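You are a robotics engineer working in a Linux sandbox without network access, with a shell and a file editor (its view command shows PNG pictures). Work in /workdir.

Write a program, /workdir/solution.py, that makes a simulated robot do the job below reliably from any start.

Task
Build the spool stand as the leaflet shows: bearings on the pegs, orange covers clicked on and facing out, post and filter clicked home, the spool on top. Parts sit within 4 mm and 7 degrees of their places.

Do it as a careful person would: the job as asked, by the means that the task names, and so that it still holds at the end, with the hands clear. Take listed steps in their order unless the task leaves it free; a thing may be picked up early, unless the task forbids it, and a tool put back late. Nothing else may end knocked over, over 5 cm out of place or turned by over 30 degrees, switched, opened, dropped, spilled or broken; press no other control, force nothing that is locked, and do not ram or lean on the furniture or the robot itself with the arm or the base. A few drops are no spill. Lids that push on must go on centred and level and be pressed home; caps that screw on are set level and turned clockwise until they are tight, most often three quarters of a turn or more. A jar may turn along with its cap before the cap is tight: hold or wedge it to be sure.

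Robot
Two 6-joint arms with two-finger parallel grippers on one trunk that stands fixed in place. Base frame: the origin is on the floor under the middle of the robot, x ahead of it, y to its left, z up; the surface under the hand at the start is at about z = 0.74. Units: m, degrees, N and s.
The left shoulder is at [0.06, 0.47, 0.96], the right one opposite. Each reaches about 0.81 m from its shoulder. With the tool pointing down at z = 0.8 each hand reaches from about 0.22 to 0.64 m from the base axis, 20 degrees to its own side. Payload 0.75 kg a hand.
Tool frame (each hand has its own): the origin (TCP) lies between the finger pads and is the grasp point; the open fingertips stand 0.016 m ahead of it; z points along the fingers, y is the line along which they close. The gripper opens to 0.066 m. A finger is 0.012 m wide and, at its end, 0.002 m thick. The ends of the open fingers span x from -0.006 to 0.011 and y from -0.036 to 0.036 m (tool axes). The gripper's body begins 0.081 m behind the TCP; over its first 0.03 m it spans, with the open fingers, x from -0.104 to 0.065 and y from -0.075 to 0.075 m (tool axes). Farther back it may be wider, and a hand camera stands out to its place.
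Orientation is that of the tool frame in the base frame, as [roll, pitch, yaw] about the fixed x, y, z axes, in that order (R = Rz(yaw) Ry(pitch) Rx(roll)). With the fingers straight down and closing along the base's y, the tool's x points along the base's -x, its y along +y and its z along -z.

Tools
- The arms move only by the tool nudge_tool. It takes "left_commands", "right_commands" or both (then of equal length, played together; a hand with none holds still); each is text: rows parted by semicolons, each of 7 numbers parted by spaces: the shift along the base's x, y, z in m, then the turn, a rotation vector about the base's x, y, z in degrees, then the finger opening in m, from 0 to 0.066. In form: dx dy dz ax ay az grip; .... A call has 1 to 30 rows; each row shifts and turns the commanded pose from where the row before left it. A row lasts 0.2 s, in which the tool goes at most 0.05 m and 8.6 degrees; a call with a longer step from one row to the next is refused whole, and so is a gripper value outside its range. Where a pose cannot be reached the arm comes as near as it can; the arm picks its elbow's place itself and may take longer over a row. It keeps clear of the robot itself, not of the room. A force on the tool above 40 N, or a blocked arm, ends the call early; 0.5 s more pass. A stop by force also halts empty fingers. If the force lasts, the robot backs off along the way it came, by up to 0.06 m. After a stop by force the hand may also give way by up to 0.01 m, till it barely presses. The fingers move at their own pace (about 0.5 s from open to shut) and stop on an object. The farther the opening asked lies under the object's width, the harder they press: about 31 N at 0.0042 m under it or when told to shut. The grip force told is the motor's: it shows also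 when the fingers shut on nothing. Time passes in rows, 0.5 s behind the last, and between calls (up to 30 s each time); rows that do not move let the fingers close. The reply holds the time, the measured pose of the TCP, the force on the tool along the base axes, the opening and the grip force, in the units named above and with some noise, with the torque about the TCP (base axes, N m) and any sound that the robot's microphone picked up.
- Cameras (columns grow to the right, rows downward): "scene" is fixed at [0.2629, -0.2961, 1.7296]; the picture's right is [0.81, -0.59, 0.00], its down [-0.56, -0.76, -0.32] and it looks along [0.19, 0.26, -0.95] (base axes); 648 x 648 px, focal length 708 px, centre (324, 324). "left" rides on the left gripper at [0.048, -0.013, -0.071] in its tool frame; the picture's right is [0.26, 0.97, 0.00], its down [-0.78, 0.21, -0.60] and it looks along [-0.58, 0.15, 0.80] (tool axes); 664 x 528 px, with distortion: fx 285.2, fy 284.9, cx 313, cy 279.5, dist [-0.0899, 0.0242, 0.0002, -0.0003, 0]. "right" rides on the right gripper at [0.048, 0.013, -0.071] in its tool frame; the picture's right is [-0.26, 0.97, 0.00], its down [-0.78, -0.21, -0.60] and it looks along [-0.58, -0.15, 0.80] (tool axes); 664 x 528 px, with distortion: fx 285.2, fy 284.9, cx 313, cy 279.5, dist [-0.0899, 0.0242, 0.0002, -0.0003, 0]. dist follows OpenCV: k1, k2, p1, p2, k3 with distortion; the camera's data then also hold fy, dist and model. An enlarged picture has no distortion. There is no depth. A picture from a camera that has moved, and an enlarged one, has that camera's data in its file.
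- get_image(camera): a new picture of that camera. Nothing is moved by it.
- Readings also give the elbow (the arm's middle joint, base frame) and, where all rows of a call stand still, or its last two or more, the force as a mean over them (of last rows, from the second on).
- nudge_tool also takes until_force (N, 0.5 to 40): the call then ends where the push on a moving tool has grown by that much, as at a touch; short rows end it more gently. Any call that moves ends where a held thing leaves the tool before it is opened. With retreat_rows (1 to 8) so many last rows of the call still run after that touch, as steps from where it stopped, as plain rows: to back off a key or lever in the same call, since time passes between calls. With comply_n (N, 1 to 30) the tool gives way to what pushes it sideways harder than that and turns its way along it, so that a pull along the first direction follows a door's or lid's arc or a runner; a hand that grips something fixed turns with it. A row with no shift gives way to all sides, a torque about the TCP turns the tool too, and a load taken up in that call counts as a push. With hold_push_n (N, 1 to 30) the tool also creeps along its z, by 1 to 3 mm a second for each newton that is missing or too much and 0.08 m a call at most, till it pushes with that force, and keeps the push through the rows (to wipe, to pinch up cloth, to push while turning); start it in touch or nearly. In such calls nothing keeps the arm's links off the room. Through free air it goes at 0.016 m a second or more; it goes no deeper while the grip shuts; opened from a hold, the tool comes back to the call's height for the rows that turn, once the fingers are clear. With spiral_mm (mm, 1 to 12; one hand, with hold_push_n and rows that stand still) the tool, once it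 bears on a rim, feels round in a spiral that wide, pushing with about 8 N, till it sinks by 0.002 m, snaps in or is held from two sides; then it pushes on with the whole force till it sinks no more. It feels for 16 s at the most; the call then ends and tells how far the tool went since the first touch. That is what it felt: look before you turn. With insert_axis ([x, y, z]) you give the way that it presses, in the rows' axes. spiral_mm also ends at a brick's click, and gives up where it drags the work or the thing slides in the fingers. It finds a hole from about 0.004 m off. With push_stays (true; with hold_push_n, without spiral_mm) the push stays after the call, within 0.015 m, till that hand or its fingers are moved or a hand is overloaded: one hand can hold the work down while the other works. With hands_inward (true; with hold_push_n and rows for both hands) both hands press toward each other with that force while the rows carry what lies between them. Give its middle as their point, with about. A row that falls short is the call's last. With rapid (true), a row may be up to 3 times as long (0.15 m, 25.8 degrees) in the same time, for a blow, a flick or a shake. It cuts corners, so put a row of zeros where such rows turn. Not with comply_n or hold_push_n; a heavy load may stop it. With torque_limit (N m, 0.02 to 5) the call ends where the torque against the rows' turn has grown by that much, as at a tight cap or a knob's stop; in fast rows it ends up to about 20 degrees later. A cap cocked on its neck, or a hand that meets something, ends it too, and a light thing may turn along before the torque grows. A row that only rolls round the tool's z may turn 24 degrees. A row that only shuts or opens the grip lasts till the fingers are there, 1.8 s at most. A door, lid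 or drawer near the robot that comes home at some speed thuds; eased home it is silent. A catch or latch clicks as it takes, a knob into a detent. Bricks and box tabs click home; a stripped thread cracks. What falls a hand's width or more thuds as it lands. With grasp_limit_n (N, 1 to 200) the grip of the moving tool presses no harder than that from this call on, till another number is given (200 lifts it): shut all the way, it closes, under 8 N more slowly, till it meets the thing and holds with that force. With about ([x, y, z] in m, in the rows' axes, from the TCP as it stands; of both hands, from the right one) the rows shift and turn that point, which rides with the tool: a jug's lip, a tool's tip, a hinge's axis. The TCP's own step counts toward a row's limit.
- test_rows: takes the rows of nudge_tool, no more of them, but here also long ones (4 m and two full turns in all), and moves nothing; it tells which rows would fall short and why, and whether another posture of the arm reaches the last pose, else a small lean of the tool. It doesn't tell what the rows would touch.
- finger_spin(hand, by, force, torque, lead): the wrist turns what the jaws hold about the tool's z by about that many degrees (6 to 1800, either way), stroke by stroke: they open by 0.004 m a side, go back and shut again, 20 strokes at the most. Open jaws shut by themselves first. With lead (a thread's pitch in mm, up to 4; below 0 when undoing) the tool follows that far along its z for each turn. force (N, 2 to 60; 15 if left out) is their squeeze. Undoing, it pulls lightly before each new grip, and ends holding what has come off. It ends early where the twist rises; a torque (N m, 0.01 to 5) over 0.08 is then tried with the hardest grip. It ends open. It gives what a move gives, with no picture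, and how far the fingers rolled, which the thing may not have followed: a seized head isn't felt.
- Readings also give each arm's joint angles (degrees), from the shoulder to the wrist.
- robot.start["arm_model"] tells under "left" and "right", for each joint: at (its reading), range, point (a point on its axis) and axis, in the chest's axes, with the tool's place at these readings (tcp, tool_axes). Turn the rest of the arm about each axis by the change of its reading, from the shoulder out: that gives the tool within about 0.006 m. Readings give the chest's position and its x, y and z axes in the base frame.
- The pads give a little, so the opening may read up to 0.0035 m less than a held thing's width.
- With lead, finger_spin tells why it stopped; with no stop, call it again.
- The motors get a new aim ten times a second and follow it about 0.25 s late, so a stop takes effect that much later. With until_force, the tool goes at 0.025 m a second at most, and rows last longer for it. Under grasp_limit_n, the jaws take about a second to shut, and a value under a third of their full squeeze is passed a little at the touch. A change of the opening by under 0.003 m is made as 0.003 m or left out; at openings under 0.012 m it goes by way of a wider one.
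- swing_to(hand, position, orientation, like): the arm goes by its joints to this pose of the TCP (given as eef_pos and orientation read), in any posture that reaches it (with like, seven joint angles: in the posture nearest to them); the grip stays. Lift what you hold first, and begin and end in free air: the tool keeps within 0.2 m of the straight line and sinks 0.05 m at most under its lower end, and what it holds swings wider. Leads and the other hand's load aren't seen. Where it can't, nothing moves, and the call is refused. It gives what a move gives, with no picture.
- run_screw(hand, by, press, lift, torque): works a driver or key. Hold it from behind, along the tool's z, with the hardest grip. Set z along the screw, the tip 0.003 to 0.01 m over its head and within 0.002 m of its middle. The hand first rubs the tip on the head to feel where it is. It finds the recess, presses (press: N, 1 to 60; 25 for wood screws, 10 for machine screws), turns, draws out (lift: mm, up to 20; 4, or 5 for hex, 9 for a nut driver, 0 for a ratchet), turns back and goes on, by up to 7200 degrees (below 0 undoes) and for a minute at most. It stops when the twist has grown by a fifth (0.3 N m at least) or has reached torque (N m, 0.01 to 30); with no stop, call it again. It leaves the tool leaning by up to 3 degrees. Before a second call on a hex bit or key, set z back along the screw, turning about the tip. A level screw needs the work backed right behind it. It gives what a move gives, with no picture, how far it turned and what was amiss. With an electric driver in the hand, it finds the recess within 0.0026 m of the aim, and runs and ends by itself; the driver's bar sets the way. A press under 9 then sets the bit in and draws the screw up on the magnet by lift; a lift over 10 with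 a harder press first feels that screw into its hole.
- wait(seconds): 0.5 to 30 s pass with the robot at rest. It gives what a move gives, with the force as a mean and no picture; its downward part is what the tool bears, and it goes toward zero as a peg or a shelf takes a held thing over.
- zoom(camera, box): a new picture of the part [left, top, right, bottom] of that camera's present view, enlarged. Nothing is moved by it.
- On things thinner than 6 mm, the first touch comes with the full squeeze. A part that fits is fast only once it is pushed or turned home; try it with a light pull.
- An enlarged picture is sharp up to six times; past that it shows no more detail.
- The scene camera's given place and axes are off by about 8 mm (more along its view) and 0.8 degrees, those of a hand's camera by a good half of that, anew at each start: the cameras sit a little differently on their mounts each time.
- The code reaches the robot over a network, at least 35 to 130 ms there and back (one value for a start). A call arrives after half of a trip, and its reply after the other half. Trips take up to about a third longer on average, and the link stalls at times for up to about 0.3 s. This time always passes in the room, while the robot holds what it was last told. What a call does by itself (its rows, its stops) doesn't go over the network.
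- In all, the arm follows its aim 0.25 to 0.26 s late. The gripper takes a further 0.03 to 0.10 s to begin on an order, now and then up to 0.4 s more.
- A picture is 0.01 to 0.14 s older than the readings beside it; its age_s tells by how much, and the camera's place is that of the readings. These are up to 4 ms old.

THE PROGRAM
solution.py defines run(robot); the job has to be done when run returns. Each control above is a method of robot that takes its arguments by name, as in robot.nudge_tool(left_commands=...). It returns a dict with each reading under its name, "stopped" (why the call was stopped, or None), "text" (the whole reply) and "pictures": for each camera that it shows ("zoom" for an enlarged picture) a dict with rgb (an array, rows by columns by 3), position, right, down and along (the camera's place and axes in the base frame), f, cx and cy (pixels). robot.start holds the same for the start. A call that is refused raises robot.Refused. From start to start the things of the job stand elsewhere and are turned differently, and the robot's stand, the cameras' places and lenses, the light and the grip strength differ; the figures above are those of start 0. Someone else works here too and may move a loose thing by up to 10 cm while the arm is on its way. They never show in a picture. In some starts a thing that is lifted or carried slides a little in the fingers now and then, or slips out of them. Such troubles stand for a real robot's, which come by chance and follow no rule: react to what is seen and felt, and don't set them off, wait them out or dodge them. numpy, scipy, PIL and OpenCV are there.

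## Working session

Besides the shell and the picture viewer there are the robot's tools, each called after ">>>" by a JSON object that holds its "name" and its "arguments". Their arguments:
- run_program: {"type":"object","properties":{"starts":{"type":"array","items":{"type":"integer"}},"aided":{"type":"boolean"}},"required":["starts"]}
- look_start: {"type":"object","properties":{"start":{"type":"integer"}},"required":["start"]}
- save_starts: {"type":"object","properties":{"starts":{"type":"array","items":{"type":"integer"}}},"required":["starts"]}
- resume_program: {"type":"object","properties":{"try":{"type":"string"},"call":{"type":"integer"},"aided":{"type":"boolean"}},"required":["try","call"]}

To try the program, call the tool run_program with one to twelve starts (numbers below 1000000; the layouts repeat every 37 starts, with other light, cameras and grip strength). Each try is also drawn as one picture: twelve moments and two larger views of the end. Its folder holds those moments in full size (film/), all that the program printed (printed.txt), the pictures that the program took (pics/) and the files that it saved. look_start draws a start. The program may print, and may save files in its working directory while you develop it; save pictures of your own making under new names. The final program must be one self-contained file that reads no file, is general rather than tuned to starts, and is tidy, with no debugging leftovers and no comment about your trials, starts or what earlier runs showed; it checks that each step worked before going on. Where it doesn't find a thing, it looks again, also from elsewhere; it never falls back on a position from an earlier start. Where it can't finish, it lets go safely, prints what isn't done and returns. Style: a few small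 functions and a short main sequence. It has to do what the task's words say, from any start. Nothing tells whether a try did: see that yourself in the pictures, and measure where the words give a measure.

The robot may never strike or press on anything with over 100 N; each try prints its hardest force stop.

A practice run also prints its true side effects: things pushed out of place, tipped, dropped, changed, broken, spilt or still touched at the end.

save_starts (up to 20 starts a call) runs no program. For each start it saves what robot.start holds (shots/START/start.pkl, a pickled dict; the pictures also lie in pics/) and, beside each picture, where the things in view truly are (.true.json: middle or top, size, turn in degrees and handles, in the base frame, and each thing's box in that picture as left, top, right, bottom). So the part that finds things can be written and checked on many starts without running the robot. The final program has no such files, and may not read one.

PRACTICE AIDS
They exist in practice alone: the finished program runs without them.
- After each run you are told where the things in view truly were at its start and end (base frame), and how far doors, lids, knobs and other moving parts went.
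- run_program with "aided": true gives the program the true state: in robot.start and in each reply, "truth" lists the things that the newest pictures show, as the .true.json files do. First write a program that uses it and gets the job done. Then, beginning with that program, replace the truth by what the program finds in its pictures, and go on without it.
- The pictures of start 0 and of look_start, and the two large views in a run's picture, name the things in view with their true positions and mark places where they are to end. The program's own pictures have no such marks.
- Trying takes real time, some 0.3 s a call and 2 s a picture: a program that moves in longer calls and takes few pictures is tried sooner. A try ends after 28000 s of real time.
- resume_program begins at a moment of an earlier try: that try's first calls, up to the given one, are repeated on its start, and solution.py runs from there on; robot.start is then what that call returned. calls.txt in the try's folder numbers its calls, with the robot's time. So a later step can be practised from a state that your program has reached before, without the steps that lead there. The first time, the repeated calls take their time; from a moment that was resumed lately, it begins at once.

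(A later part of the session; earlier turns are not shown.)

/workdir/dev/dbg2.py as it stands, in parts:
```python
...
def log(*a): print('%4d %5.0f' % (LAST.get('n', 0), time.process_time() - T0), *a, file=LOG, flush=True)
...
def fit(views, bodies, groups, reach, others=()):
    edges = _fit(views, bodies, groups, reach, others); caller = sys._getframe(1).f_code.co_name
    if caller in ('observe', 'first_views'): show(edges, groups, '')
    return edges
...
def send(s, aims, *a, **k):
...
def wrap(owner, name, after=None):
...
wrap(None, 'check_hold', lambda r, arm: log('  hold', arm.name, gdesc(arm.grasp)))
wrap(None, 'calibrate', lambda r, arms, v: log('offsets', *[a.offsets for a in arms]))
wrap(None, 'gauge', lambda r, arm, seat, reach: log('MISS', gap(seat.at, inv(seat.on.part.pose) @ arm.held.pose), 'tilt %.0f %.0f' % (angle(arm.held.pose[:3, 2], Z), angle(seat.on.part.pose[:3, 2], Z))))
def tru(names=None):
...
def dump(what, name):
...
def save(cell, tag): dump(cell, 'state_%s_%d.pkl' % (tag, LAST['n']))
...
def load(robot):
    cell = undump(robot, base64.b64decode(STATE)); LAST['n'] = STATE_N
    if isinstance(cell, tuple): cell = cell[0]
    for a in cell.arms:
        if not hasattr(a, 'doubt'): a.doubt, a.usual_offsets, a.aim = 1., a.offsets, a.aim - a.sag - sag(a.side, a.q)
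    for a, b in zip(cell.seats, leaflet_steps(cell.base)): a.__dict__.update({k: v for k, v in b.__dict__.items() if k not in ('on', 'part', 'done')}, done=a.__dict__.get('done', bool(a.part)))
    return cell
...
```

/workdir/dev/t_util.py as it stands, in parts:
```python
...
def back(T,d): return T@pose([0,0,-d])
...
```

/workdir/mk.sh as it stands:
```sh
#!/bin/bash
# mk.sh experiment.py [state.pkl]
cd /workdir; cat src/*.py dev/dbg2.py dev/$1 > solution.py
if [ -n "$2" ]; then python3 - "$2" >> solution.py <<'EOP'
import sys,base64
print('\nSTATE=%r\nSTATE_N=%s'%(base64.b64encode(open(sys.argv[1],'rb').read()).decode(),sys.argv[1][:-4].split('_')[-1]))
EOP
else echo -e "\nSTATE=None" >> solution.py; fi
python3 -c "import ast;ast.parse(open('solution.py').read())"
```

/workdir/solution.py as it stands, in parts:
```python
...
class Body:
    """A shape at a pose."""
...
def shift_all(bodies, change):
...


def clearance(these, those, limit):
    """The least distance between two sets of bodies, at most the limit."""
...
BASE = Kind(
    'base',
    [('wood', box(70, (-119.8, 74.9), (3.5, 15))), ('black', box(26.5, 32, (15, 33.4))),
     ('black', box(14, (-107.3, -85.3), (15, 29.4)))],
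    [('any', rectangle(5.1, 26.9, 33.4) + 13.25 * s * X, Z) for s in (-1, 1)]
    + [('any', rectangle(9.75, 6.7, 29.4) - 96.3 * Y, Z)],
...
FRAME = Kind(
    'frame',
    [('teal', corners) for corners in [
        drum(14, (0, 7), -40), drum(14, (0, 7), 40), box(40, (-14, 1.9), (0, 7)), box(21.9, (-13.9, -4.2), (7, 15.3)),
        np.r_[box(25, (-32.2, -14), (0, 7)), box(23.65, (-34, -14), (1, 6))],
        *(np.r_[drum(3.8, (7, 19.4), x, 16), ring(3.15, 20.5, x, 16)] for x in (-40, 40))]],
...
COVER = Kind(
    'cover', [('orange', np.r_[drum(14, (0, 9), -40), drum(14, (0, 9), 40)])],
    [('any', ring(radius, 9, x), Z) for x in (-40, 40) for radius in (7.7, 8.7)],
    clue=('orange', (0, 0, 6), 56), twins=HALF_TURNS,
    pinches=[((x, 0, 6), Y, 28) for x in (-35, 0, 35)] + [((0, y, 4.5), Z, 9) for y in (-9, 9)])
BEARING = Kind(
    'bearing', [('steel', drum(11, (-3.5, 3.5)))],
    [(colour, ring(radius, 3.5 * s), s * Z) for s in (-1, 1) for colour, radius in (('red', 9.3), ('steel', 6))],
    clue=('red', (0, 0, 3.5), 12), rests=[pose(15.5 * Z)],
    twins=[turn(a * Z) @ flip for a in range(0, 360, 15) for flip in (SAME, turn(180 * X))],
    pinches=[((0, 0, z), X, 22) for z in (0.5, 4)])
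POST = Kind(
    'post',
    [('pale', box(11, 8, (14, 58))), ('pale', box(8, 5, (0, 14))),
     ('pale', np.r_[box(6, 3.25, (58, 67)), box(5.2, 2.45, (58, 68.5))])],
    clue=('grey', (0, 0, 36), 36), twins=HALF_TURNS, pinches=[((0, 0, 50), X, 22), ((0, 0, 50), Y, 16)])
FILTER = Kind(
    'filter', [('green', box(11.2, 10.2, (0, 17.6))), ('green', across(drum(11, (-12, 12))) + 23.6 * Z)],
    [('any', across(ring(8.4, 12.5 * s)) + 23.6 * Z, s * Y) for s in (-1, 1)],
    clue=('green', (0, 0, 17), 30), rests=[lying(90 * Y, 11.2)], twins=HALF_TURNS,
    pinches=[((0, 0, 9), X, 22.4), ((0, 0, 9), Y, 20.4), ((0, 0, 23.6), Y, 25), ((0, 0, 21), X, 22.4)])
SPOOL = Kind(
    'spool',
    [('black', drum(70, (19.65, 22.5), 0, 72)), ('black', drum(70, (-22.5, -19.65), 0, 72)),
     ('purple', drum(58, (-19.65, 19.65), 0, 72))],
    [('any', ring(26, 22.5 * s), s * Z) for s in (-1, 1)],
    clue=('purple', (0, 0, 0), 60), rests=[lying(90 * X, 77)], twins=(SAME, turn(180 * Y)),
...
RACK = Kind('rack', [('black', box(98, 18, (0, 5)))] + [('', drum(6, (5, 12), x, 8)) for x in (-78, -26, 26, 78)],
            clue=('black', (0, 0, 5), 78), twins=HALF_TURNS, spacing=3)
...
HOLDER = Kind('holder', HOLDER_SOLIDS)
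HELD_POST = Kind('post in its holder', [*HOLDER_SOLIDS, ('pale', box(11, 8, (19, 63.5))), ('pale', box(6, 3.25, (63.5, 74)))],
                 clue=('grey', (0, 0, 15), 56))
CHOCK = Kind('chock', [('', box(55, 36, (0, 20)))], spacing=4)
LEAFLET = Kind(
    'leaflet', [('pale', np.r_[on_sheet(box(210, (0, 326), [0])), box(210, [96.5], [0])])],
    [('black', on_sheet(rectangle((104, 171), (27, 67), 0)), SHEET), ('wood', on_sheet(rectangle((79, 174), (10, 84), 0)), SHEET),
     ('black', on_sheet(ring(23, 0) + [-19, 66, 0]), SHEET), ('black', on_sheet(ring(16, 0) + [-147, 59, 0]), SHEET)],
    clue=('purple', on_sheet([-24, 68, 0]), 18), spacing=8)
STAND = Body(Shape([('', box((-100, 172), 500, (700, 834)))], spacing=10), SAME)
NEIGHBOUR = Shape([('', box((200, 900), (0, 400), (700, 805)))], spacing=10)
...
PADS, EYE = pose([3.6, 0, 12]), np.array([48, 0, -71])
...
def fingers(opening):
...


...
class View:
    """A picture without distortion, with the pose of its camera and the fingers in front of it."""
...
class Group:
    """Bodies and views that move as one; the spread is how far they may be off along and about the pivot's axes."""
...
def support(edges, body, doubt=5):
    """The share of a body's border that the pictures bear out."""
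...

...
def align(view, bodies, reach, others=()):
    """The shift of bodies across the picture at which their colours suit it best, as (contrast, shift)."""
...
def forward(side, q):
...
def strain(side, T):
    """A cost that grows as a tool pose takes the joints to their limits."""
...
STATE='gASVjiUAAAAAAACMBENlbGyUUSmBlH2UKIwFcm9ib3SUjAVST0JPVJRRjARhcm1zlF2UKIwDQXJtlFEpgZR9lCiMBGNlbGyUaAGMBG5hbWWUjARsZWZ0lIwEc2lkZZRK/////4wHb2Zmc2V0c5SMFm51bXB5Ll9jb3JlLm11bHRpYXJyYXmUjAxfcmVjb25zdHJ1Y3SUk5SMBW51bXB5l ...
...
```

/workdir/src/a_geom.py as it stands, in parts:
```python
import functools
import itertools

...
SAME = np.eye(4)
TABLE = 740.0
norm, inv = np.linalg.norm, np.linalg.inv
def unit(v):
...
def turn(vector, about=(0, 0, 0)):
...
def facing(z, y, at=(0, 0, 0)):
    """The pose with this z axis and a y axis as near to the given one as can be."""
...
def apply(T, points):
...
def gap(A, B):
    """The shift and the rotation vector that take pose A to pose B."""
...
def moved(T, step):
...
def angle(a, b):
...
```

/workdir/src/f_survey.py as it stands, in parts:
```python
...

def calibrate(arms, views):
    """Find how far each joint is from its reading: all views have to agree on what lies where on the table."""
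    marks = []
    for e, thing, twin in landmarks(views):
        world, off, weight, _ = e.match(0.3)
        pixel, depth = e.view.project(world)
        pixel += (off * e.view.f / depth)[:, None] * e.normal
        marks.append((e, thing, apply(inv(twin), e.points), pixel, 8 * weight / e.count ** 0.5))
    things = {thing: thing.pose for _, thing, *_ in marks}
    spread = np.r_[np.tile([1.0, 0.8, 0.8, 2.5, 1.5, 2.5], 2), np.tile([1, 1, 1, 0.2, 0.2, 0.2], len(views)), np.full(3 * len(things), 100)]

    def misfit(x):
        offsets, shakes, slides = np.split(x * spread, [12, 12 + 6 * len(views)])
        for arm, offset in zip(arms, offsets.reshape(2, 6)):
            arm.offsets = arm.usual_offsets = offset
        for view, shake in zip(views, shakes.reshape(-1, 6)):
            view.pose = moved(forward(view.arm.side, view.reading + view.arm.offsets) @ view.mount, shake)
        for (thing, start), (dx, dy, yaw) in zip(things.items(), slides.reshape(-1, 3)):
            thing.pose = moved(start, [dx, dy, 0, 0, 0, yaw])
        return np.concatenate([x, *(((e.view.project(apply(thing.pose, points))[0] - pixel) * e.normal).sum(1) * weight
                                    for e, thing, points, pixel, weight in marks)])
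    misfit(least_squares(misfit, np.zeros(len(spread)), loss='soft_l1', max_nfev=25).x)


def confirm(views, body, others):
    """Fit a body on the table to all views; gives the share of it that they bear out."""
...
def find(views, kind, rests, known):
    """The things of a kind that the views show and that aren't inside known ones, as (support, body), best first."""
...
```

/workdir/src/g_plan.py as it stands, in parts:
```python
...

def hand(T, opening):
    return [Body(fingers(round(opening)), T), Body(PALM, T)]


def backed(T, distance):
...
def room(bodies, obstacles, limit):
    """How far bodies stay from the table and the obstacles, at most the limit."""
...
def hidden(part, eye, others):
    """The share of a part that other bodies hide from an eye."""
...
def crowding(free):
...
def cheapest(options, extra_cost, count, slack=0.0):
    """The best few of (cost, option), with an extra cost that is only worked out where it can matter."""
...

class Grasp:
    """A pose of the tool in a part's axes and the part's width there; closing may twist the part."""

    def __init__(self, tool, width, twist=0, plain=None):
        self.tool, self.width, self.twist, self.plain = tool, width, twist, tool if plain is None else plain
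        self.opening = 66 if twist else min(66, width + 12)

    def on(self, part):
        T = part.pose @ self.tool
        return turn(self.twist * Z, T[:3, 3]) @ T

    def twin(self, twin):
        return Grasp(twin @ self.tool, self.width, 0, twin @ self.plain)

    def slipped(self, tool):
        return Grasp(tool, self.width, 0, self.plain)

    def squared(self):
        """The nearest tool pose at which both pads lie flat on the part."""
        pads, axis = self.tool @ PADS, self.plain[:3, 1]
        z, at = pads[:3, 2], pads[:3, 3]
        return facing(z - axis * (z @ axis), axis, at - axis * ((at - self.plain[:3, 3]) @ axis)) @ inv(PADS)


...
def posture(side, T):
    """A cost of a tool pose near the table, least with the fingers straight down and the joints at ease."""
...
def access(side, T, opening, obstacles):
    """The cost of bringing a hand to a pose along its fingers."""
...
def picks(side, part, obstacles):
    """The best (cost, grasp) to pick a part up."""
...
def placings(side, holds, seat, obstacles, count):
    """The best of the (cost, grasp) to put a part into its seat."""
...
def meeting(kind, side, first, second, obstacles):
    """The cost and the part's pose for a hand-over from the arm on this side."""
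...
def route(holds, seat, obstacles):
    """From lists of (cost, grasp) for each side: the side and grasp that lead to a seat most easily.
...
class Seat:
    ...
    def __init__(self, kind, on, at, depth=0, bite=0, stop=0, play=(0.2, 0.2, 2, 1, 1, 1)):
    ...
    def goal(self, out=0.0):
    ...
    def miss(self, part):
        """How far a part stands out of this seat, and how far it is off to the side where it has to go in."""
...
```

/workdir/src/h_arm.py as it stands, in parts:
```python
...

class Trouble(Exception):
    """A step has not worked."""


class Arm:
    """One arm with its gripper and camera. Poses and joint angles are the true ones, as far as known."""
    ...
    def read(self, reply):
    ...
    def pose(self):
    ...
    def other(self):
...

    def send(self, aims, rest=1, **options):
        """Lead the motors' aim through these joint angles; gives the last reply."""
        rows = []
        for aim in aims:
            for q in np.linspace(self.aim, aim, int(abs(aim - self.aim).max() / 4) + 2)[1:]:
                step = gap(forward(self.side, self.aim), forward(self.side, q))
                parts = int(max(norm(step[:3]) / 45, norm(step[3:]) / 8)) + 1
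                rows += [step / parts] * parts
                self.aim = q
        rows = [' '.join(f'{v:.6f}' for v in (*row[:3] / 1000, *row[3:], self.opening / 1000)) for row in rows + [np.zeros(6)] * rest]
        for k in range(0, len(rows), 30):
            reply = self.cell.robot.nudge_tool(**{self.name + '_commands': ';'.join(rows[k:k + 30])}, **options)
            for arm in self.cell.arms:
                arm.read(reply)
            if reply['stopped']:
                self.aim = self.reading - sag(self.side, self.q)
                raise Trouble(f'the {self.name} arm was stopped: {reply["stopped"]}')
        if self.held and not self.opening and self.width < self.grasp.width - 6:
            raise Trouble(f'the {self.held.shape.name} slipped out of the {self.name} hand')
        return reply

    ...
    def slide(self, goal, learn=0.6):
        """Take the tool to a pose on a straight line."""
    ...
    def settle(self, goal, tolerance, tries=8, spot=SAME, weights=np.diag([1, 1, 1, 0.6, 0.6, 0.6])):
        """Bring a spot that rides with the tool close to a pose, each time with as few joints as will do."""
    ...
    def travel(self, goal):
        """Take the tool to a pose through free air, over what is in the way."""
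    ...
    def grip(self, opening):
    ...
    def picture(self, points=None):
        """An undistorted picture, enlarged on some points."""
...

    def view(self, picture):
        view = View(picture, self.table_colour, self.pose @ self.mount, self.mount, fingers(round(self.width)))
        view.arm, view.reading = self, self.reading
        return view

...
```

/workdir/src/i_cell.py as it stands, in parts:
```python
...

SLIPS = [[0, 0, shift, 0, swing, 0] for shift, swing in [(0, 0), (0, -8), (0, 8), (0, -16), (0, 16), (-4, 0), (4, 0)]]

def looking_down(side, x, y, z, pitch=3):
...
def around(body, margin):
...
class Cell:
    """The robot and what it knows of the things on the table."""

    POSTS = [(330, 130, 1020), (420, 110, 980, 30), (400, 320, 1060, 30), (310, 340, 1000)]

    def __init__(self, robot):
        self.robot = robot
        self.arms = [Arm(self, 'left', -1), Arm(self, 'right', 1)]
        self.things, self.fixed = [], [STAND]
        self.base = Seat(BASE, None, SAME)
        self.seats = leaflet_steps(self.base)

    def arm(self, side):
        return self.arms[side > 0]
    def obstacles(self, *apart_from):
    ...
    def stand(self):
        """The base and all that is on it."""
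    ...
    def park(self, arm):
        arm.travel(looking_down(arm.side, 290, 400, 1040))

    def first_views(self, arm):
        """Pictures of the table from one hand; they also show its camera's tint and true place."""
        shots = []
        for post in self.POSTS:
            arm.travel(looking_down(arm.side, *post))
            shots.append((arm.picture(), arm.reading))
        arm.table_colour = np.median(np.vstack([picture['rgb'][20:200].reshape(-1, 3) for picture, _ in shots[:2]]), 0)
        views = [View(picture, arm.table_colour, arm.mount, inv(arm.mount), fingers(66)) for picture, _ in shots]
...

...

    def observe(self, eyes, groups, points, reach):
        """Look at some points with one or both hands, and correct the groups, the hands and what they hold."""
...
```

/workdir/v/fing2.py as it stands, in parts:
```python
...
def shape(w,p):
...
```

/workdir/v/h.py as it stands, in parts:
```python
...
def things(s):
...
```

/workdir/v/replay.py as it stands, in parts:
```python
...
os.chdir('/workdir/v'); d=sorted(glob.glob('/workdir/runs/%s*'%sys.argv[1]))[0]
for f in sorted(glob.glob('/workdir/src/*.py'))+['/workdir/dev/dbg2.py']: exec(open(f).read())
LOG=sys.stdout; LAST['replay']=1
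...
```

```bash
cd /workdir && python3 - <<'E'
def sub(p,a,b,n=1):
    s=open(p).read(); assert s.count(a)>=1,(p,a); open(p,'w').write(s.replace(a,b))
p='src/f_survey.py'
sub(p,'def calibrate(arms, views):','def calibrate(arms, views, doubt):')
sub(p,"np.r_[np.tile([1.0, 0.8, 0.8, 2.5, 1.5, 2.5], 2), np.tile(","np.r_[doubt * np.tile([1.0, 0.8, 0.8, 2.5, 1.5, 2.5], 2), np.tile(")
sub(p,"""        for arm, offset in zip(arms, offsets.reshape(2, 6)):
""","""        for arm, offset in zip(arms, usual + offsets.reshape(2, 6)):
""")
sub(p,"    things = {thing: thing.pose for _, thing, *_ in marks}\n","    things, usual = {thing: thing.pose for _, thing, *_ in marks}, np.array([arm.usual_offsets for arm in arms])\n")

p='src/i_cell.py'
s=open(p).read()
a=s.index('    def first_views('); b=s.index('    def observe(')
s=s[:a]+'''    def look_round(self, arm, posts):
        """Views of the table from one hand; the first ones also show its camera's tint and true place."""
        shots = []
        for post in posts:
            arm.travel(looking_down(arm.side, *post))
            shots.append((arm.picture(), arm.reading))
        if arm.table_colour is None:
            arm.learn_camera([picture for picture, _ in shots])
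        self.park(arm)
        return [arm.view(picture, reading) for picture, reading in shots]

    def survey(self, farther=False):
        """Look over the whole table and bring the list of things up to date."""
        for arm in self.arms:
            self.park(arm)
        views = [view for arm in self.arms for view in self.look_round(arm, POSTS + FAR_POSTS * farther)]
        calibrate(self.arms, views, 0.1 if self.things else 1)
        if self.base.part:
            self.follow_stand(views)
        for body in self.loose(*STOCK):
            if confirm(views, body, self.obstacles(body)) < 0.45:
                self.things.remove(body)
        for usual, (kind, count) in itertools.product((True, False), STOCK.items()):
            if missing := count - sum(body.shape is kind for body in self.things):
                self.search(views, kind, missing, usual)
        self.base.part = self.base.part or next(iter(self.loose(BASE)), None)
        if self.fixed == [STAND] and self.loose(COVER) and self.loose(FRAME):
            leftmost = max(body.middle[1] for body in self.things if body.shape is not LEAFLET)
            self.fixed.append(Body(NEIGHBOUR, pose((leftmost + 110) * Y)))

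    def follow_stand(self, views):
        """Find the base again, and see whether the last part put on it is still there."""
        base, *parts = self.stand()
        before = base.pose
        if confirm(views, base, self.obstacles(base)) < 0.45:
            base.pose = next((body.pose for share, body in find(views, BASE, BASE.rests, self.fixed) if share > 0.4), before)
        shift_all(parts, base.pose @ inv(before))

    def search(self, views, kind, count, usual):
        """Note things of a kind that lie in the usual way, or else in any way on the table or on the base."""
        if usual:
            kind = HELD_POST if kind is POST else kind
        rests = kind.rests[:1] if usual else [pose(height * Z) @ rest for rest in kind.rests for height in (0, 15)]
        for share, body in find(views, kind, rests, [body for body in self.obstacles() if body.shape is not CARRIERS.get(kind)])[:count]:
            if share > 0.4:
                self.note(body, usual)

    def note(self, body, usual):
        if usual and body.shape in CARRIERS:
            carrier = CARRIERS[body.shape]
            at = body.pose if carrier is HOLDER else facing(Z, body.pose[:3, 2], [*body.pose[:2, 3], TABLE])
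            self.things = [thing for thing in self.things if thing.shape is not carrier] + [Body(carrier, at)]
        self.things.append(Body(POST, body.pose @ pose(5.5 * Z)) if body.shape is HELD_POST else body)

    def loose(self, *kinds):
        taken = self.stand() + [arm.held for arm in self.arms]
        return [body for body in self.things if body.shape in kinds and body not in taken]

'''+s[b:]
s=s.replace('''    POSTS = [(330, 130, 1020), (420, 110, 980, 30), (400, 320, 1060, 30), (310, 340, 1000)]

''','')
s=s.replace('''SLIPS = [''','''STOCK = {BASE: 1, SPOOL: 1, LEAFLET: 1, RACK: 1, FRAME: 2, COVER: 2, FILTER: 1, BEARING: 4, POST: 1}
CARRIERS = {SPOOL: CHOCK, HELD_POST: HOLDER}
POSTS = [(330, 130, 1020), (420, 110, 980, 30), (400, 320, 1060, 30), (310, 340, 1000)]
FAR_POSTS = [(280, 200, 960, -10), (380, 0, 1000, 10), (520, 220, 1000, 20), (450, 520, 1020, 20)]
SLIPS = [''')
s=s.replace("        self.things, self.fixed = [], [STAND]\n","        self.things, self.fixed, self.snaps = [], [STAND], 0\n")
open(p,'w').write(s)

p='src/h_arm.py'
s=open(p).read()
a=s.index('    def view(self')
s=s[:a]+'''    def learn_camera(self, pictures):
        """Learn the camera's tint from the table, and its true place from the open fingers."""
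        self.table_colour = np.median(np.vstack([picture['rgb'][20:200].reshape(-1, 3) for picture in pictures[:2]]), 0)
        views = [View(picture, self.table_colour, self.mount, inv(self.mount), fingers(66)) for picture in pictures]
        own = Body(fingers(round(self.width)), SAME)
        own.pose = pose(align(views[0], [own], 14)[1])
        fit(views, [own], [Group([own], SAME, [6, 6, 6, 0.4, 0.4, 0.4])], 6)
        self.mount = inv(own.pose) @ self.mount

    def view(self, picture, reading):
        at = forward(self.side, reading + self.offsets) @ self.mount
        view = View(picture, self.table_colour, at, self.mount, fingers(round(self.width)))
        view.arm, view.reading = self, reading
        return view

    def look(self, points=None):
        return self.view(self.picture(points), self.reading)
'''
s=s.replace('''            if reply['stopped']:
                self.aim''','''            self.cell.snaps += any(sound in reply['text'] for sound in ('snap', 'click'))
            if reply['stopped']:
                self.aim''')
s=s.replace('''        if self.held and not self.opening and self.width < self.grasp.width - 6:
            raise Trouble(f'the {self.held.shape.name} slipped out of the {self.name} hand')
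''','''        if self.held and abs(self.width + 1 - self.grasp.width) > 4:
            raise Trouble(f'the {self.held.shape.name} has slipped in the {self.name} hand')
''')
s=s.replace('''class Trouble(Exception):
    """A step has not worked."""


''','')
open(p,'w').write(s)

p='src/g_plan.py'
sub(p,'''def hand(T, opening):''','''class Trouble(Exception):
    """A step has not worked."""


def hand(T, opening):''')
sub(p,'''class Grasp:''','''def choose(ranked, purpose):
    """The first of some (cost, option)."""
    if not ranked or ranked[0][0] == np.inf:
        raise Trouble(f'there is no way to {purpose}')
    return ranked[0][1]


class Grasp:''')
E
cat > src/j_skills.py <<'E'


# ------------------------------------------------------------------ skills

def check_hold(arm):
    """Look how the part really sits in the fingers."""
    if support(arm.cell.observe([arm], [], around(arm.held, 8), 2), arm.held) < 0.35:
        raise Trouble(f'the {arm.held.shape.name} sits askew in the {arm.name} hand')


def withdraw(arm, opening):
    """Open the fingers and take them straight back."""
    arm.held = None
    arm.grip(min(66, opening))
    arm.slide(backed(arm.pose, 45))


def take(arm, part, grasp, look):
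    """Bring the open fingers round a part by sight, and shut them."""
    arm.opening = grasp.opening
    arm.travel(backed(grasp.on(part), 50))
    for distance, reach in ((22, 18), (0, 5), (0, 2)):
        if support(look(reach), part) < 0.35:
            raise Trouble(f'the {part.shape.name} is not where it was')
        if norm(gap(arm.pose, backed(grasp.on(part), distance))[:3]) > 4:
            arm.slide(backed(grasp.on(part), distance))
        arm.settle(backed(grasp.on(part), distance), 1.2, 3)
    arm.grip(0)
    if abs(arm.width + 1 - grasp.width) > 3:
        raise Trouble(f'the grip on the {part.shape.name} missed')
    arm.held, arm.grasp = part, Grasp(grasp.tool, grasp.width)


def pick(arm, part, grasp):
    cell = arm.cell
    cell.park(arm.other)
    take(arm, part, grasp, lambda reach: cell.observe(
        [arm], [Group([part], pose(part.middle), [6, 6, 0.5, 0.5, 0.5, 6])], around(part, reach + 3), reach))
    arm.slide(pose(20 * Z) @ arm.pose)
    arm.slide(pose(35 * Z) @ arm.pose)
    check_hold(arm)


def hand_over(giver, grasp):
    cell, taker, part = giver.cell, giver.other, giver.held
    cell.park(taker)
    giver.travel(meeting(part.shape, giver.side, giver.grasp, grasp, cell.obstacles(part))[1] @ giver.grasp.tool)
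    take(taker, part, grasp, lambda reach: cell.observe([taker, giver], [], around(part, reach + 15), reach))
    withdraw(giver, giver.grasp.opening)
    cell.park(giver)
    check_hold(taker)


def set_down(arm):
    """Put the held part on a free spot of the table, as nearly at rest as the grasp allows."""
    part, own, options = arm.held, inv(arm.grasp.tool), []
    for x, y, pitch, yaw in itertools.product(range(300, 560, 40), range(-420, 300, 40), (-45, -20, 0, 20, 45), (-45, 0, 45)):
        T = pose([x, y, 0]) @ turn(yaw * Z) @ turn(pitch * Y) @ facing(-Z, Y)
        lowest = min(apply(body.pose, body.shape.corners)[:, 2].min() for body in [Body(part.shape, T @ own), *hand(T, 66)])
        T = pose((TABLE + 2 - lowest) * Z) @ T
        tilt = min(angle((T @ own @ twin)[2, :3], rest[2, :3]) for rest in part.shape.rests[:2] for twin in part.shape.twins[:2])
        options.append((posture(arm.side, T) + tilt / 15, T))
    spot = choose(cheapest(options, lambda T: crowding(clearance(
        [Body(part.shape, T @ own), *hand(T, 66)], arm.cell.obstacles(part), 45) / 3 - 2), 1), f'set the {part.shape.name} down')
    arm.cell.park(arm.other)
    arm.travel(pose(45 * Z) @ spot)
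    arm.slide(spot)
    withdraw(arm, arm.grasp.opening)


def fetch(cell, seat):
    """Get a part into a hand, in a grasp that suits its seat; gives that hand."""
    if not any(arm.held for arm in cell.arms):
        holds = {part: {side: picks(side, part, cell.obstacles(part)) for side in (1, -1)} for part in cell.loose(seat.kind)}
        costs = [(own[0][0], part) for part in holds for own in holds[part].values() if own]
        part = choose(sorted(costs, key=lambda o: o[0]), f'pick up a {seat.kind.name}')
        side, grasp, _ = choose([route(holds[part], seat, cell.obstacles(part))], f'bring the {seat.kind.name} to its seat')
        pick(cell.arm(side), part, grasp)
    for _ in range(5):
        arm = next(arm for arm in cell.arms if arm.held)
        *_, then = choose([route({arm.side: [(0, arm.grasp)]}, seat, cell.obstacles(arm.held))], f'turn the {seat.kind.name}')
        if then is None:
            return arm
        hand_over(arm, then)
    raise Trouble(f'no grasp of the {seat.kind.name} suits its seat')


def watch(arm, seat):
    """Take the free hand's camera to where it sees a seat well, and from another side than the working hand's."""
    cell, worker = arm.cell, arm.other
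    ready = Body(seat.kind, seat.goal(seat.depth + 2))
    tool = ready.pose @ worker.grasp.tool
    working = [body for T in (tool, backed(tool, 60), seat.goal() @ worker.grasp.tool) for body in hand(T, worker.width)]
    middle, others = seat.goal(seat.depth / 2)[:3, 3], cell.obstacles(worker.held, seat.on.part)
    own_ray = unit(middle - (tool @ worker.mount)[:3, 3])
    options = []
    for heading, slope, distance in itertools.product(range(0, 360, 15), (15, 27, 40), (210, 280, 360, 450)):
        ray = (turn(heading * Z) @ turn(slope * Y))[:3, 0]
        T = facing(ray, -Z, middle - distance * ray) @ turn(15 * arm.side * Z) @ inv(arm.mount)
        options.append((strain(arm.side, T) + 3 * (ray @ own_ray) ** 2 + distance / 200, T))

    def extra_cost(T):
        return 8 * hidden(ready, (T @ arm.mount)[:3, 3], others + working[:2]) + crowding(room(hand(T, 66), others + working, 50) - 35)
    arm.opening = 66
    arm.travel(choose(cheapest(options, extra_cost, 1), f'watch the {seat.kind.name}'))


def loose_stand(cell, spread=4):
    """The ways in which the stand and the parts on it may have moved."""
    groups = [Group(cell.stand(), cell.base.part.pose, [spread, spread, 0, 0, 0, spread / 2])]
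    for seat in cell.seats:
        if seat.part:
            groups.append(Group([seat.part, *(s.part for s in cell.seats if s.on is seat and s.part)], seat.part.pose, seat.play))
    return groups


def sight_stand(arm, spread, points, reach):
    """Look with one hand at where the stand is."""
    cell = arm.cell
    if support(cell.observe([arm], loose_stand(cell, spread), points, reach), cell.base.part) < 0.3:
        raise Trouble('the base is not where it was')


def offer(arm, seat):
    """Bring the held part close in front of its seat, with the other hand watching."""
    cell, part = arm.cell, arm.held
    twins = [(0, arm.grasp.twin(twin)) for twin in part.shape.twins]
    arm.grasp = choose(placings(arm.side, twins, seat, cell.obstacles(part), 1), f'offer the {part.shape.name}')
    part.pose = arm.pose @ inv(arm.grasp.tool)
    cell.park(arm.other)
    arm.travel(pose(45 * Z) @ seat.goal(seat.depth + 8) @ arm.grasp.tool)
    sight_stand(arm, 8, None, 20)
    watch(arm.other, seat)
    arm.slide(seat.goal(seat.depth + 6) @ arm.grasp.tool)
    sight_stand(arm.other, 0.5, around(cell.base.part, 10), 16)


def gauge(arm, seat, part, reach):
    """Look with both hands at how a part stands to its seat; gives how far it is out and aside."""
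    points = np.r_[around(part, reach + 4), around(Body(seat.kind, seat.goal()), reach + 12)]
    if support(arm.cell.observe([arm, arm.other], loose_stand(arm.cell), points, reach), part) < 0.3:
        raise Trouble(f'the {seat.kind.name} is not where it should be')
    return seat.miss(part)


def aim_at(arm, seat, out, tolerance, tries):
    lever = max(0.4, np.radians(seat.kind.radius))
    way = seat.on.part.pose[:3, 2]
    weights = np.diag([1, 1, 1, lever, lever, lever])
    weights[:3, :3] -= 0.5 * np.outer(way, way)
    arm.settle(seat.goal(out), tolerance, tries, inv(arm.grasp.tool), weights)


def start_in(arm, seat):
    """Line the held part up with its seat and feed it in by small steps, till the cameras show that it stays in."""
    inside = 0
    for step in range(24):
        out, aside = gauge(arm, seat, arm.held, 3 if step else 4)
        inside = inside + 1 if out < seat.bite and aside < 1.6 else 0
        if inside == 2:
            return
        if out > seat.depth + 4.5 or aside > 3:
            arm.slide(seat.goal(seat.depth + 3) @ arm.grasp.tool)
            aim_at(arm, seat, seat.depth + 3, 1, 4)
        elif out > seat.depth + 2 or aside > 1.6:
            aim_at(arm, seat, seat.depth + 0.5, 0.7, 6)
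        else:
            aim_at(arm, seat, out - 2.5, 0.8, 2)
    raise Trouble(f'the {seat.kind.name} does not go in')


def press(arm, seat):
    """Push the held part down, harder and harder, till it snaps in."""
    snaps = arm.cell.snaps
    for out in range(6, -25, -4):
        arm.slide(seat.goal(out) @ arm.grasp.tool, 0)
        gauge(arm, seat, arm.held, 3)
        if arm.cell.snaps > snaps:
            return
    raise Trouble(f'the {seat.kind.name} does not snap in')


def place(arm, seat):
    """Put the held part into its seat and let go of it."""
    part = arm.held
    offer(arm, seat)
    try:
        start_in(arm, seat)
        if seat.kind in (POST, FILTER):
            press(arm, seat)
        elif seat.kind in (FRAME, SPOOL):
            for out in (seat.bite / 2, -2):
                arm.slide(seat.goal(out) @ arm.grasp.tool, 0)
    except Trouble:
        arm.slide(seat.goal(seat.depth + 8) @ arm.grasp.tool)
        raise
    arm.slide(arm.pose, 0)
    seat.part = part
    withdraw(arm, arm.grasp.width + 8)


def check_seated(arm, seat):
    """Make sure that a part that was let go is in its seat; if not, it counts as loose again."""
    try:
        out, aside = gauge(arm, seat, seat.part, 4)
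        if out > seat.stop + 3 or aside > 3:
            raise Trouble(f'the {seat.kind.name} has not stayed in its seat')
    except Trouble:
        seat.part = None
        raise


def pinches(cell, seat, x, places):
    """Pinch a frame together with the part on its peg at x, at each (aside, deep) in turn; gives the widths.

    The stand is too light to push against, so the force has to stay between the fingers.
    """
    frame, part = seat.on.part, seat.part
    options = [(posture(arm.side, frame.pose @ tips @ inv(PADS)), (arm, tips))
               for arm in cell.arms for swing in range(-60, 61, 15) for sign in (1, -1)
               for tips in [pose(x * X) @ turn(swing * Z) @ facing(-Y, sign * Z)]]
    arm, tips = choose(cheapest(options, lambda o: access(
        o[0].side, frame.pose @ o[1] @ inv(PADS), 40, cell.obstacles(*cell.stand())), 1), f'pinch the {seat.kind.name}')
    cell.park(arm.other)
    thick = apply(inv(frame.pose) @ part.pose, part.shape.corners)[:, 2].max()
    arm.opening = thick + 12

    def tool(aside, deep):
        return frame.pose @ pose((thick / 2 - 1) * Z) @ tips @ pose([aside - 3.6, 0, deep - 16])
    arm.travel(tool(0, -42))
    sight_stand(arm, 4, around(frame, 30), 12)
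    arm.slide(tool(0, -18))
    for aside, deep in places:
        sight_stand(arm, 4, around(frame, 15), 4)
        arm.slide(tool(aside, -7))
        arm.slide(tool(aside, deep))
        arm.settle(tool(aside, deep), 1, 3)
        arm.grip(0)
        thick = arm.width + 1
        arm.grip(thick + 13)
        arm.slide(backed(arm.pose, 7 + deep))
        yield arm, thick


def squeeze_bearing(cell, seat):
    """Pinch a bearing flush with its peg's tip, then walk it home with pinches left and right of the peg."""
    for arm, thick in pinches(cell, seat, seat.at[0, 3], [(0, 4)] + [(10.5, 0), (-10.5, 0)] * 5):
        seat.part.pose = seat.goal(max(0, thick - 14.2))
        if thick < 14.8:
            break
    arm.slide(backed(arm.pose, 40))
    if thick < 11:
        seat.part = None
    if not 11 < thick < 16:
        raise Trouble('the bearing is not home on its peg')


def squeeze_cover(cell, seat):
    """Pinch a cover at each peg."""
    for x in (-40, 40):
        for arm, thick in pinches(cell, seat, x, [(0, 4), (0, 0), (0, 8)]):
            if thick < 25.1:
                break
        arm.slide(backed(arm.pose, 40))
    if thick < 22:
        seat.part = None
    if not 22 < thick < 25.1:
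        raise Trouble('the cover has not snapped on')
    seat.part.pose = seat.goal()
E
cat > src/k_main.py <<'E'


# -------------------------------------------------------------------- main

def mount(cell, seat):
    """Do what is left to do for one seat."""
    if not seat.part:
        arm = fetch(cell, seat)
        place(arm, seat)
        check_seated(arm, seat)
    if seat.kind is BEARING:
        squeeze_bearing(cell, seat)
    if seat.kind is COVER:
        squeeze_cover(cell, seat)
    seat.done = True


def free_hands(cell, keep):
    """Take the hands clear after a trouble; a part stays in a hand only if it is to be kept and sits well."""
    for arm in sorted(cell.arms, key=lambda arm: bool(arm.held)):
        arm.send([], rest=3, check=False)
        if not arm.held or arm.width < 3 or arm.other.held:
            withdraw(arm, arm.width + 12 if arm.opening == 0 else arm.opening)
            continue
        arm.grasp.width = arm.width + 1
        arm.slide(pose(40 * Z) @ arm.pose)
        with contextlib.suppress(Trouble):
            if keep:
                check_hold(arm)
                continue
        set_down(arm)


def persist(cell, step, *subjects, tries=8):
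    """Try a step till it works, with a fresh look over the table after each failure."""
    for attempt in range(tries):
        try:
            if attempt:
                free_hands(cell, keep=attempt % 3)
                cell.survey(farther=attempt % 2 == 0)
            step(cell, *subjects)
            return True
        except (Trouble, cell.robot.Refused) as trouble:
            print(f'Trying again: {trouble}.')
    return False


def find_base(cell):
    if not cell.things:
        cell.survey()
    if not cell.base.part:
        raise Trouble('the base is not in sight')


def run(robot):
    cell = Cell(robot)
    if persist(cell, find_base, tries=3):
        all(persist(cell, mount, seat) for seat in cell.seats if not seat.done)
    with contextlib.suppress(Trouble, robot.Refused):
        if any(arm.held for arm in cell.arms):
            free_hands(cell, keep=False)
        for arm in cell.arms:
            cell.park(arm)
    left = [seat.kind.name for seat in cell.seats if not seat.done]
    print(f'Not done: {", ".join(left)}.' if left else 'The spool stand is built.')
E
python3 - <<'E'
def sub(p,a,b,n=1):
    s=open(p).read(); assert s.count(a)>=1,(p,a); open(p,'w').write(s.replace(a,b))
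sub('/workdir/src/a_geom.py','import functools\n','import contextlib\nimport functools\n')
sub('/workdir/src/h_arm.py','def send(self, aims, rest=1, **options):','def send(self, aims, rest=1):')
sub('/workdir/src/h_arm.py',"k + 30])}, **options)","k + 30])})")
sub('/workdir/src/k_main.py',"        arm.send([], rest=3, check=False)\n","        with contextlib.suppress(Trouble):\n            arm.grip(arm.opening)\n")
sub('/workdir/src/i_cell.py',"        arm.travel(looking_down(arm.side, 290, 400, 1040))","""        spot = looking_down(arm.side, 290, 400, 1040)
        if norm(gap(arm.pose, spot)) > 15:
            arm.opening = arm.opening if arm.held else 66
            arm.travel(spot)""")
p='/workdir/dev/dbg2.py'
sub(p,"wrap(None, 'gauge', lambda r, arm, seat, reach: log('MISS', gap(seat.at, inv(seat.on.part.pose) @ arm.held.pose), 'tilt %.0f %.0f' % (angle(arm.held.pose[:3, 2], Z), angle(seat.on.part.pose[:3, 2], Z))))",
"""wrap(None, 'gauge', lambda r, arm, seat, part, reach: log('MISS', gap(seat.at, inv(seat.on.part.pose) @ part.pose), 'tilt %.0f %.0f' % (angle(part.pose[:3, 2], Z), angle(seat.on.part.pose[:3, 2], Z))))
def idx(seat): return CELL[0].seats.index(seat)
CELL = []
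wrap(None, 'fetch', lambda r, cell, seat: save(cell, 'held%d' % idx(seat)))
wrap(None, 'start_in', lambda r, arm, seat: save(arm.cell, 'in%d' % idx(seat)))
wrap(None, 'mount', lambda r, cell, seat: (log('DONE', idx(seat), seat.kind.name), save(cell, 'done%d' % idx(seat))))
def after_survey(r, cell, *a):
    log('SURVEY', *['%s%s' % (b.shape.name[:4], b.middle.round()) for b in cell.things if b not in cell.stand()[1:]]); save(cell, 'survey')
wrap(Cell, 'survey', after_survey)
wrap(None, 'find', lambda r, views, kind, rests, known: log('  find', kind.name, len(rests), *['%.2f%s' % (s, b.middle.round()) for s, b in r[:6]]))
wrap(None, 'set_down', lambda r, arm: log('SET DOWN', arm.name))
_calibrate = calibrate
def calibrate(arms, views, doubt):
    if not LAST.get('replay'): dump((arms[0].cell, [(v.arm.side, v.reading) for v in views]), 'sur_%d_%d.pkl' % (LAST['zoom'] - len(views), LAST['n']))
    return _calibrate(arms, views, doubt)
def _init(s, m): Exception.__init__(s, m); log('TROUBLE', m, '<', sys._getframe(1).f_code.co_name, '<', sys._getframe(2).f_code.co_name); tru()
Trouble.__init__ = _init
_Cell = Cell.__init__
def _cell(s, robot):
    if STATE: s.__dict__.update(load(robot).__dict__); [setattr(a, 'cell', s) for a in s.arms]
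    else: _Cell(s, robot)
    CELL.append(s)
Cell.__init__ = _cell
experiment = run""")
sub(p,"wrap(None, 'calibrate', lambda r, arms, v:","wrap(None, 'calibrate', lambda r, arms, v, d:")
sub(p,"('observe', 'first_views')","('observe', 'learn_camera')")
sub(p,"    for a in cell.arms:\n        if not hasattr","    cell.__dict__.setdefault('snaps', 0)\n    for a in cell.arms:\n        if not hasattr")
open('/workdir/dev/e0.py','w').write('')
E
cat > lg.sh <<'E'
#!/bin/bash
# lg.sh RUN[_startS] [from] [to] [all]: condensed log
f=$(ls -d /workdir/runs/$1*|head -1)/log.txt
if [ -n "$4" ]; then pat="joints allow"; else pat="joints allow\|settle\|  fit\|slide\|travel\|  hold\|   T \|  find"; fi
grep -v "$pat" $f | awk -v a=${2:-0} -v b=${3:-99999} '($1+0>=a && $1+0<=b) || $1+0==0' | sed 's/  */ /g' | cut -c1-${W:-170}
E
chmod +x lg.sh; python3 - <<'E'
p='/workdir/dev/e9.py'
open(p,'w').write('''
def experiment(robot, run=experiment):
    run(robot)
''')
E
./mk.sh e0.py runs/024_start11/state_done5_645.pkl; python3 -m pyflakes solution.py 2>&1 | head
```

```text
python3.13: No module named pyflakes
```

>>> {"name": "resume_program", "arguments": {"try": "024_start11", "call": 645, "aided": true}}

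```text
start 11: the program ran to its end; ended at 2138 s after 526 calls; force stops 0; side effects: none; picture: runs/025_start11/film.png
truly, at the start (base frame, m): stand base middle [0.383, -0.115, 0.756], turned 89.0 degrees; roller frame middle [0.536, 0.338, 0.75], turned 112.0 degrees; ball bearing middle [0.49, 0.225, 0.755], turned -90.0 degrees; ball bearing middle [0.49, 0.173, 0.755], turned -90.0 degrees; roller frame middle [0.552, 0.086, 0.75], turned 94.0 degrees; ball bearing middle [0.49, 0.121, 0.755], turned -90.0 degrees; ball bearing middle [0.49, 0.069, 0.755], turned -90.0 degrees; small spool middle [0.47, -0.326, 0.817], turned -1.0 degrees; frame cover middle [0.392, 0.089, 0.744], turned 51.0 degrees; frame cover middle [0.302, 0.197, 0.744], turned 150.0 degrees; guide post middle [0.301, -0.276, 0.78], turned -96.0 degrees; dust filter middle [0.399, -0.254, 0.751], turned -16.0 degrees; post holder middle [0.301, -0.276, 0.749], turned -96.0 degrees; bearing rack middle [0.49, 0.147, 0.748], turned -90.0 degrees; spool chock middle [0.47, -0.326, 0.75], turned -91.0 degrees
truly, at the end (base frame, m): stand base middle [0.375, -0.172, 0.756], turned 88.0 degrees; roller frame middle [0.352, -0.191, 0.779], turned -2.0 degrees; ball bearing middle [0.314, -0.147, 0.789], turned 178.0 degrees; ball bearing middle [0.312, -0.192, 0.789], turned -14.0 degrees; roller frame middle [0.353, -0.15, 0.779], turned 178.0 degrees; ball bearing middle [0.392, -0.194, 0.789], turned 0.0 degrees; ball bearing middle [0.393, -0.151, 0.789], turned -16.0 degrees; small spool middle [0.47, -0.326, 0.817], turned -1.0 degrees; frame cover middle [0.354, -0.14, 0.788], turned 178.0 degrees; frame cover middle [0.346, -0.203, 0.769],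 turned -2.0 degrees; guide post middle [0.301, -0.276, 0.78], turned -96.0 degrees; dust filter middle [0.399, -0.262, 0.751], turned -4.0 degrees; post holder middle [0.301, -0.276, 0.749], turned -96.0 degrees; red tape gun middle [0.414, 0.549, 0.769], turned 10.0 degrees; spool chock middle [0.47, -0.326, 0.75], turned -91.0 degrees; bearing rack middle [0.489, 0.147, 0.748], turned -90.0 degrees
truly, parts that move: brown carton right wall turns from 90 (shut) to 0 (open) degrees: 2 at the start, 2 to 2 on the way, 2 at the end; brown carton right top flap turns from 90 (shut) to 0 (open) degrees: -0 at the start, -0 to -0 on the way, -0 at the end
Trying again: the cover has not snapped on.
Trying again: the grip on the cover missed.
Trying again: the grip on the cover missed.
Trying again: the grip on the cover missed.
Trying again: there is no way to pick up a cover.
Trying again: the grip on the cover missed.
Trying again: there is no way to pick up a cover.
Trying again: the grip on the cover missed.
Not done: cover, post, filter, spool.
```

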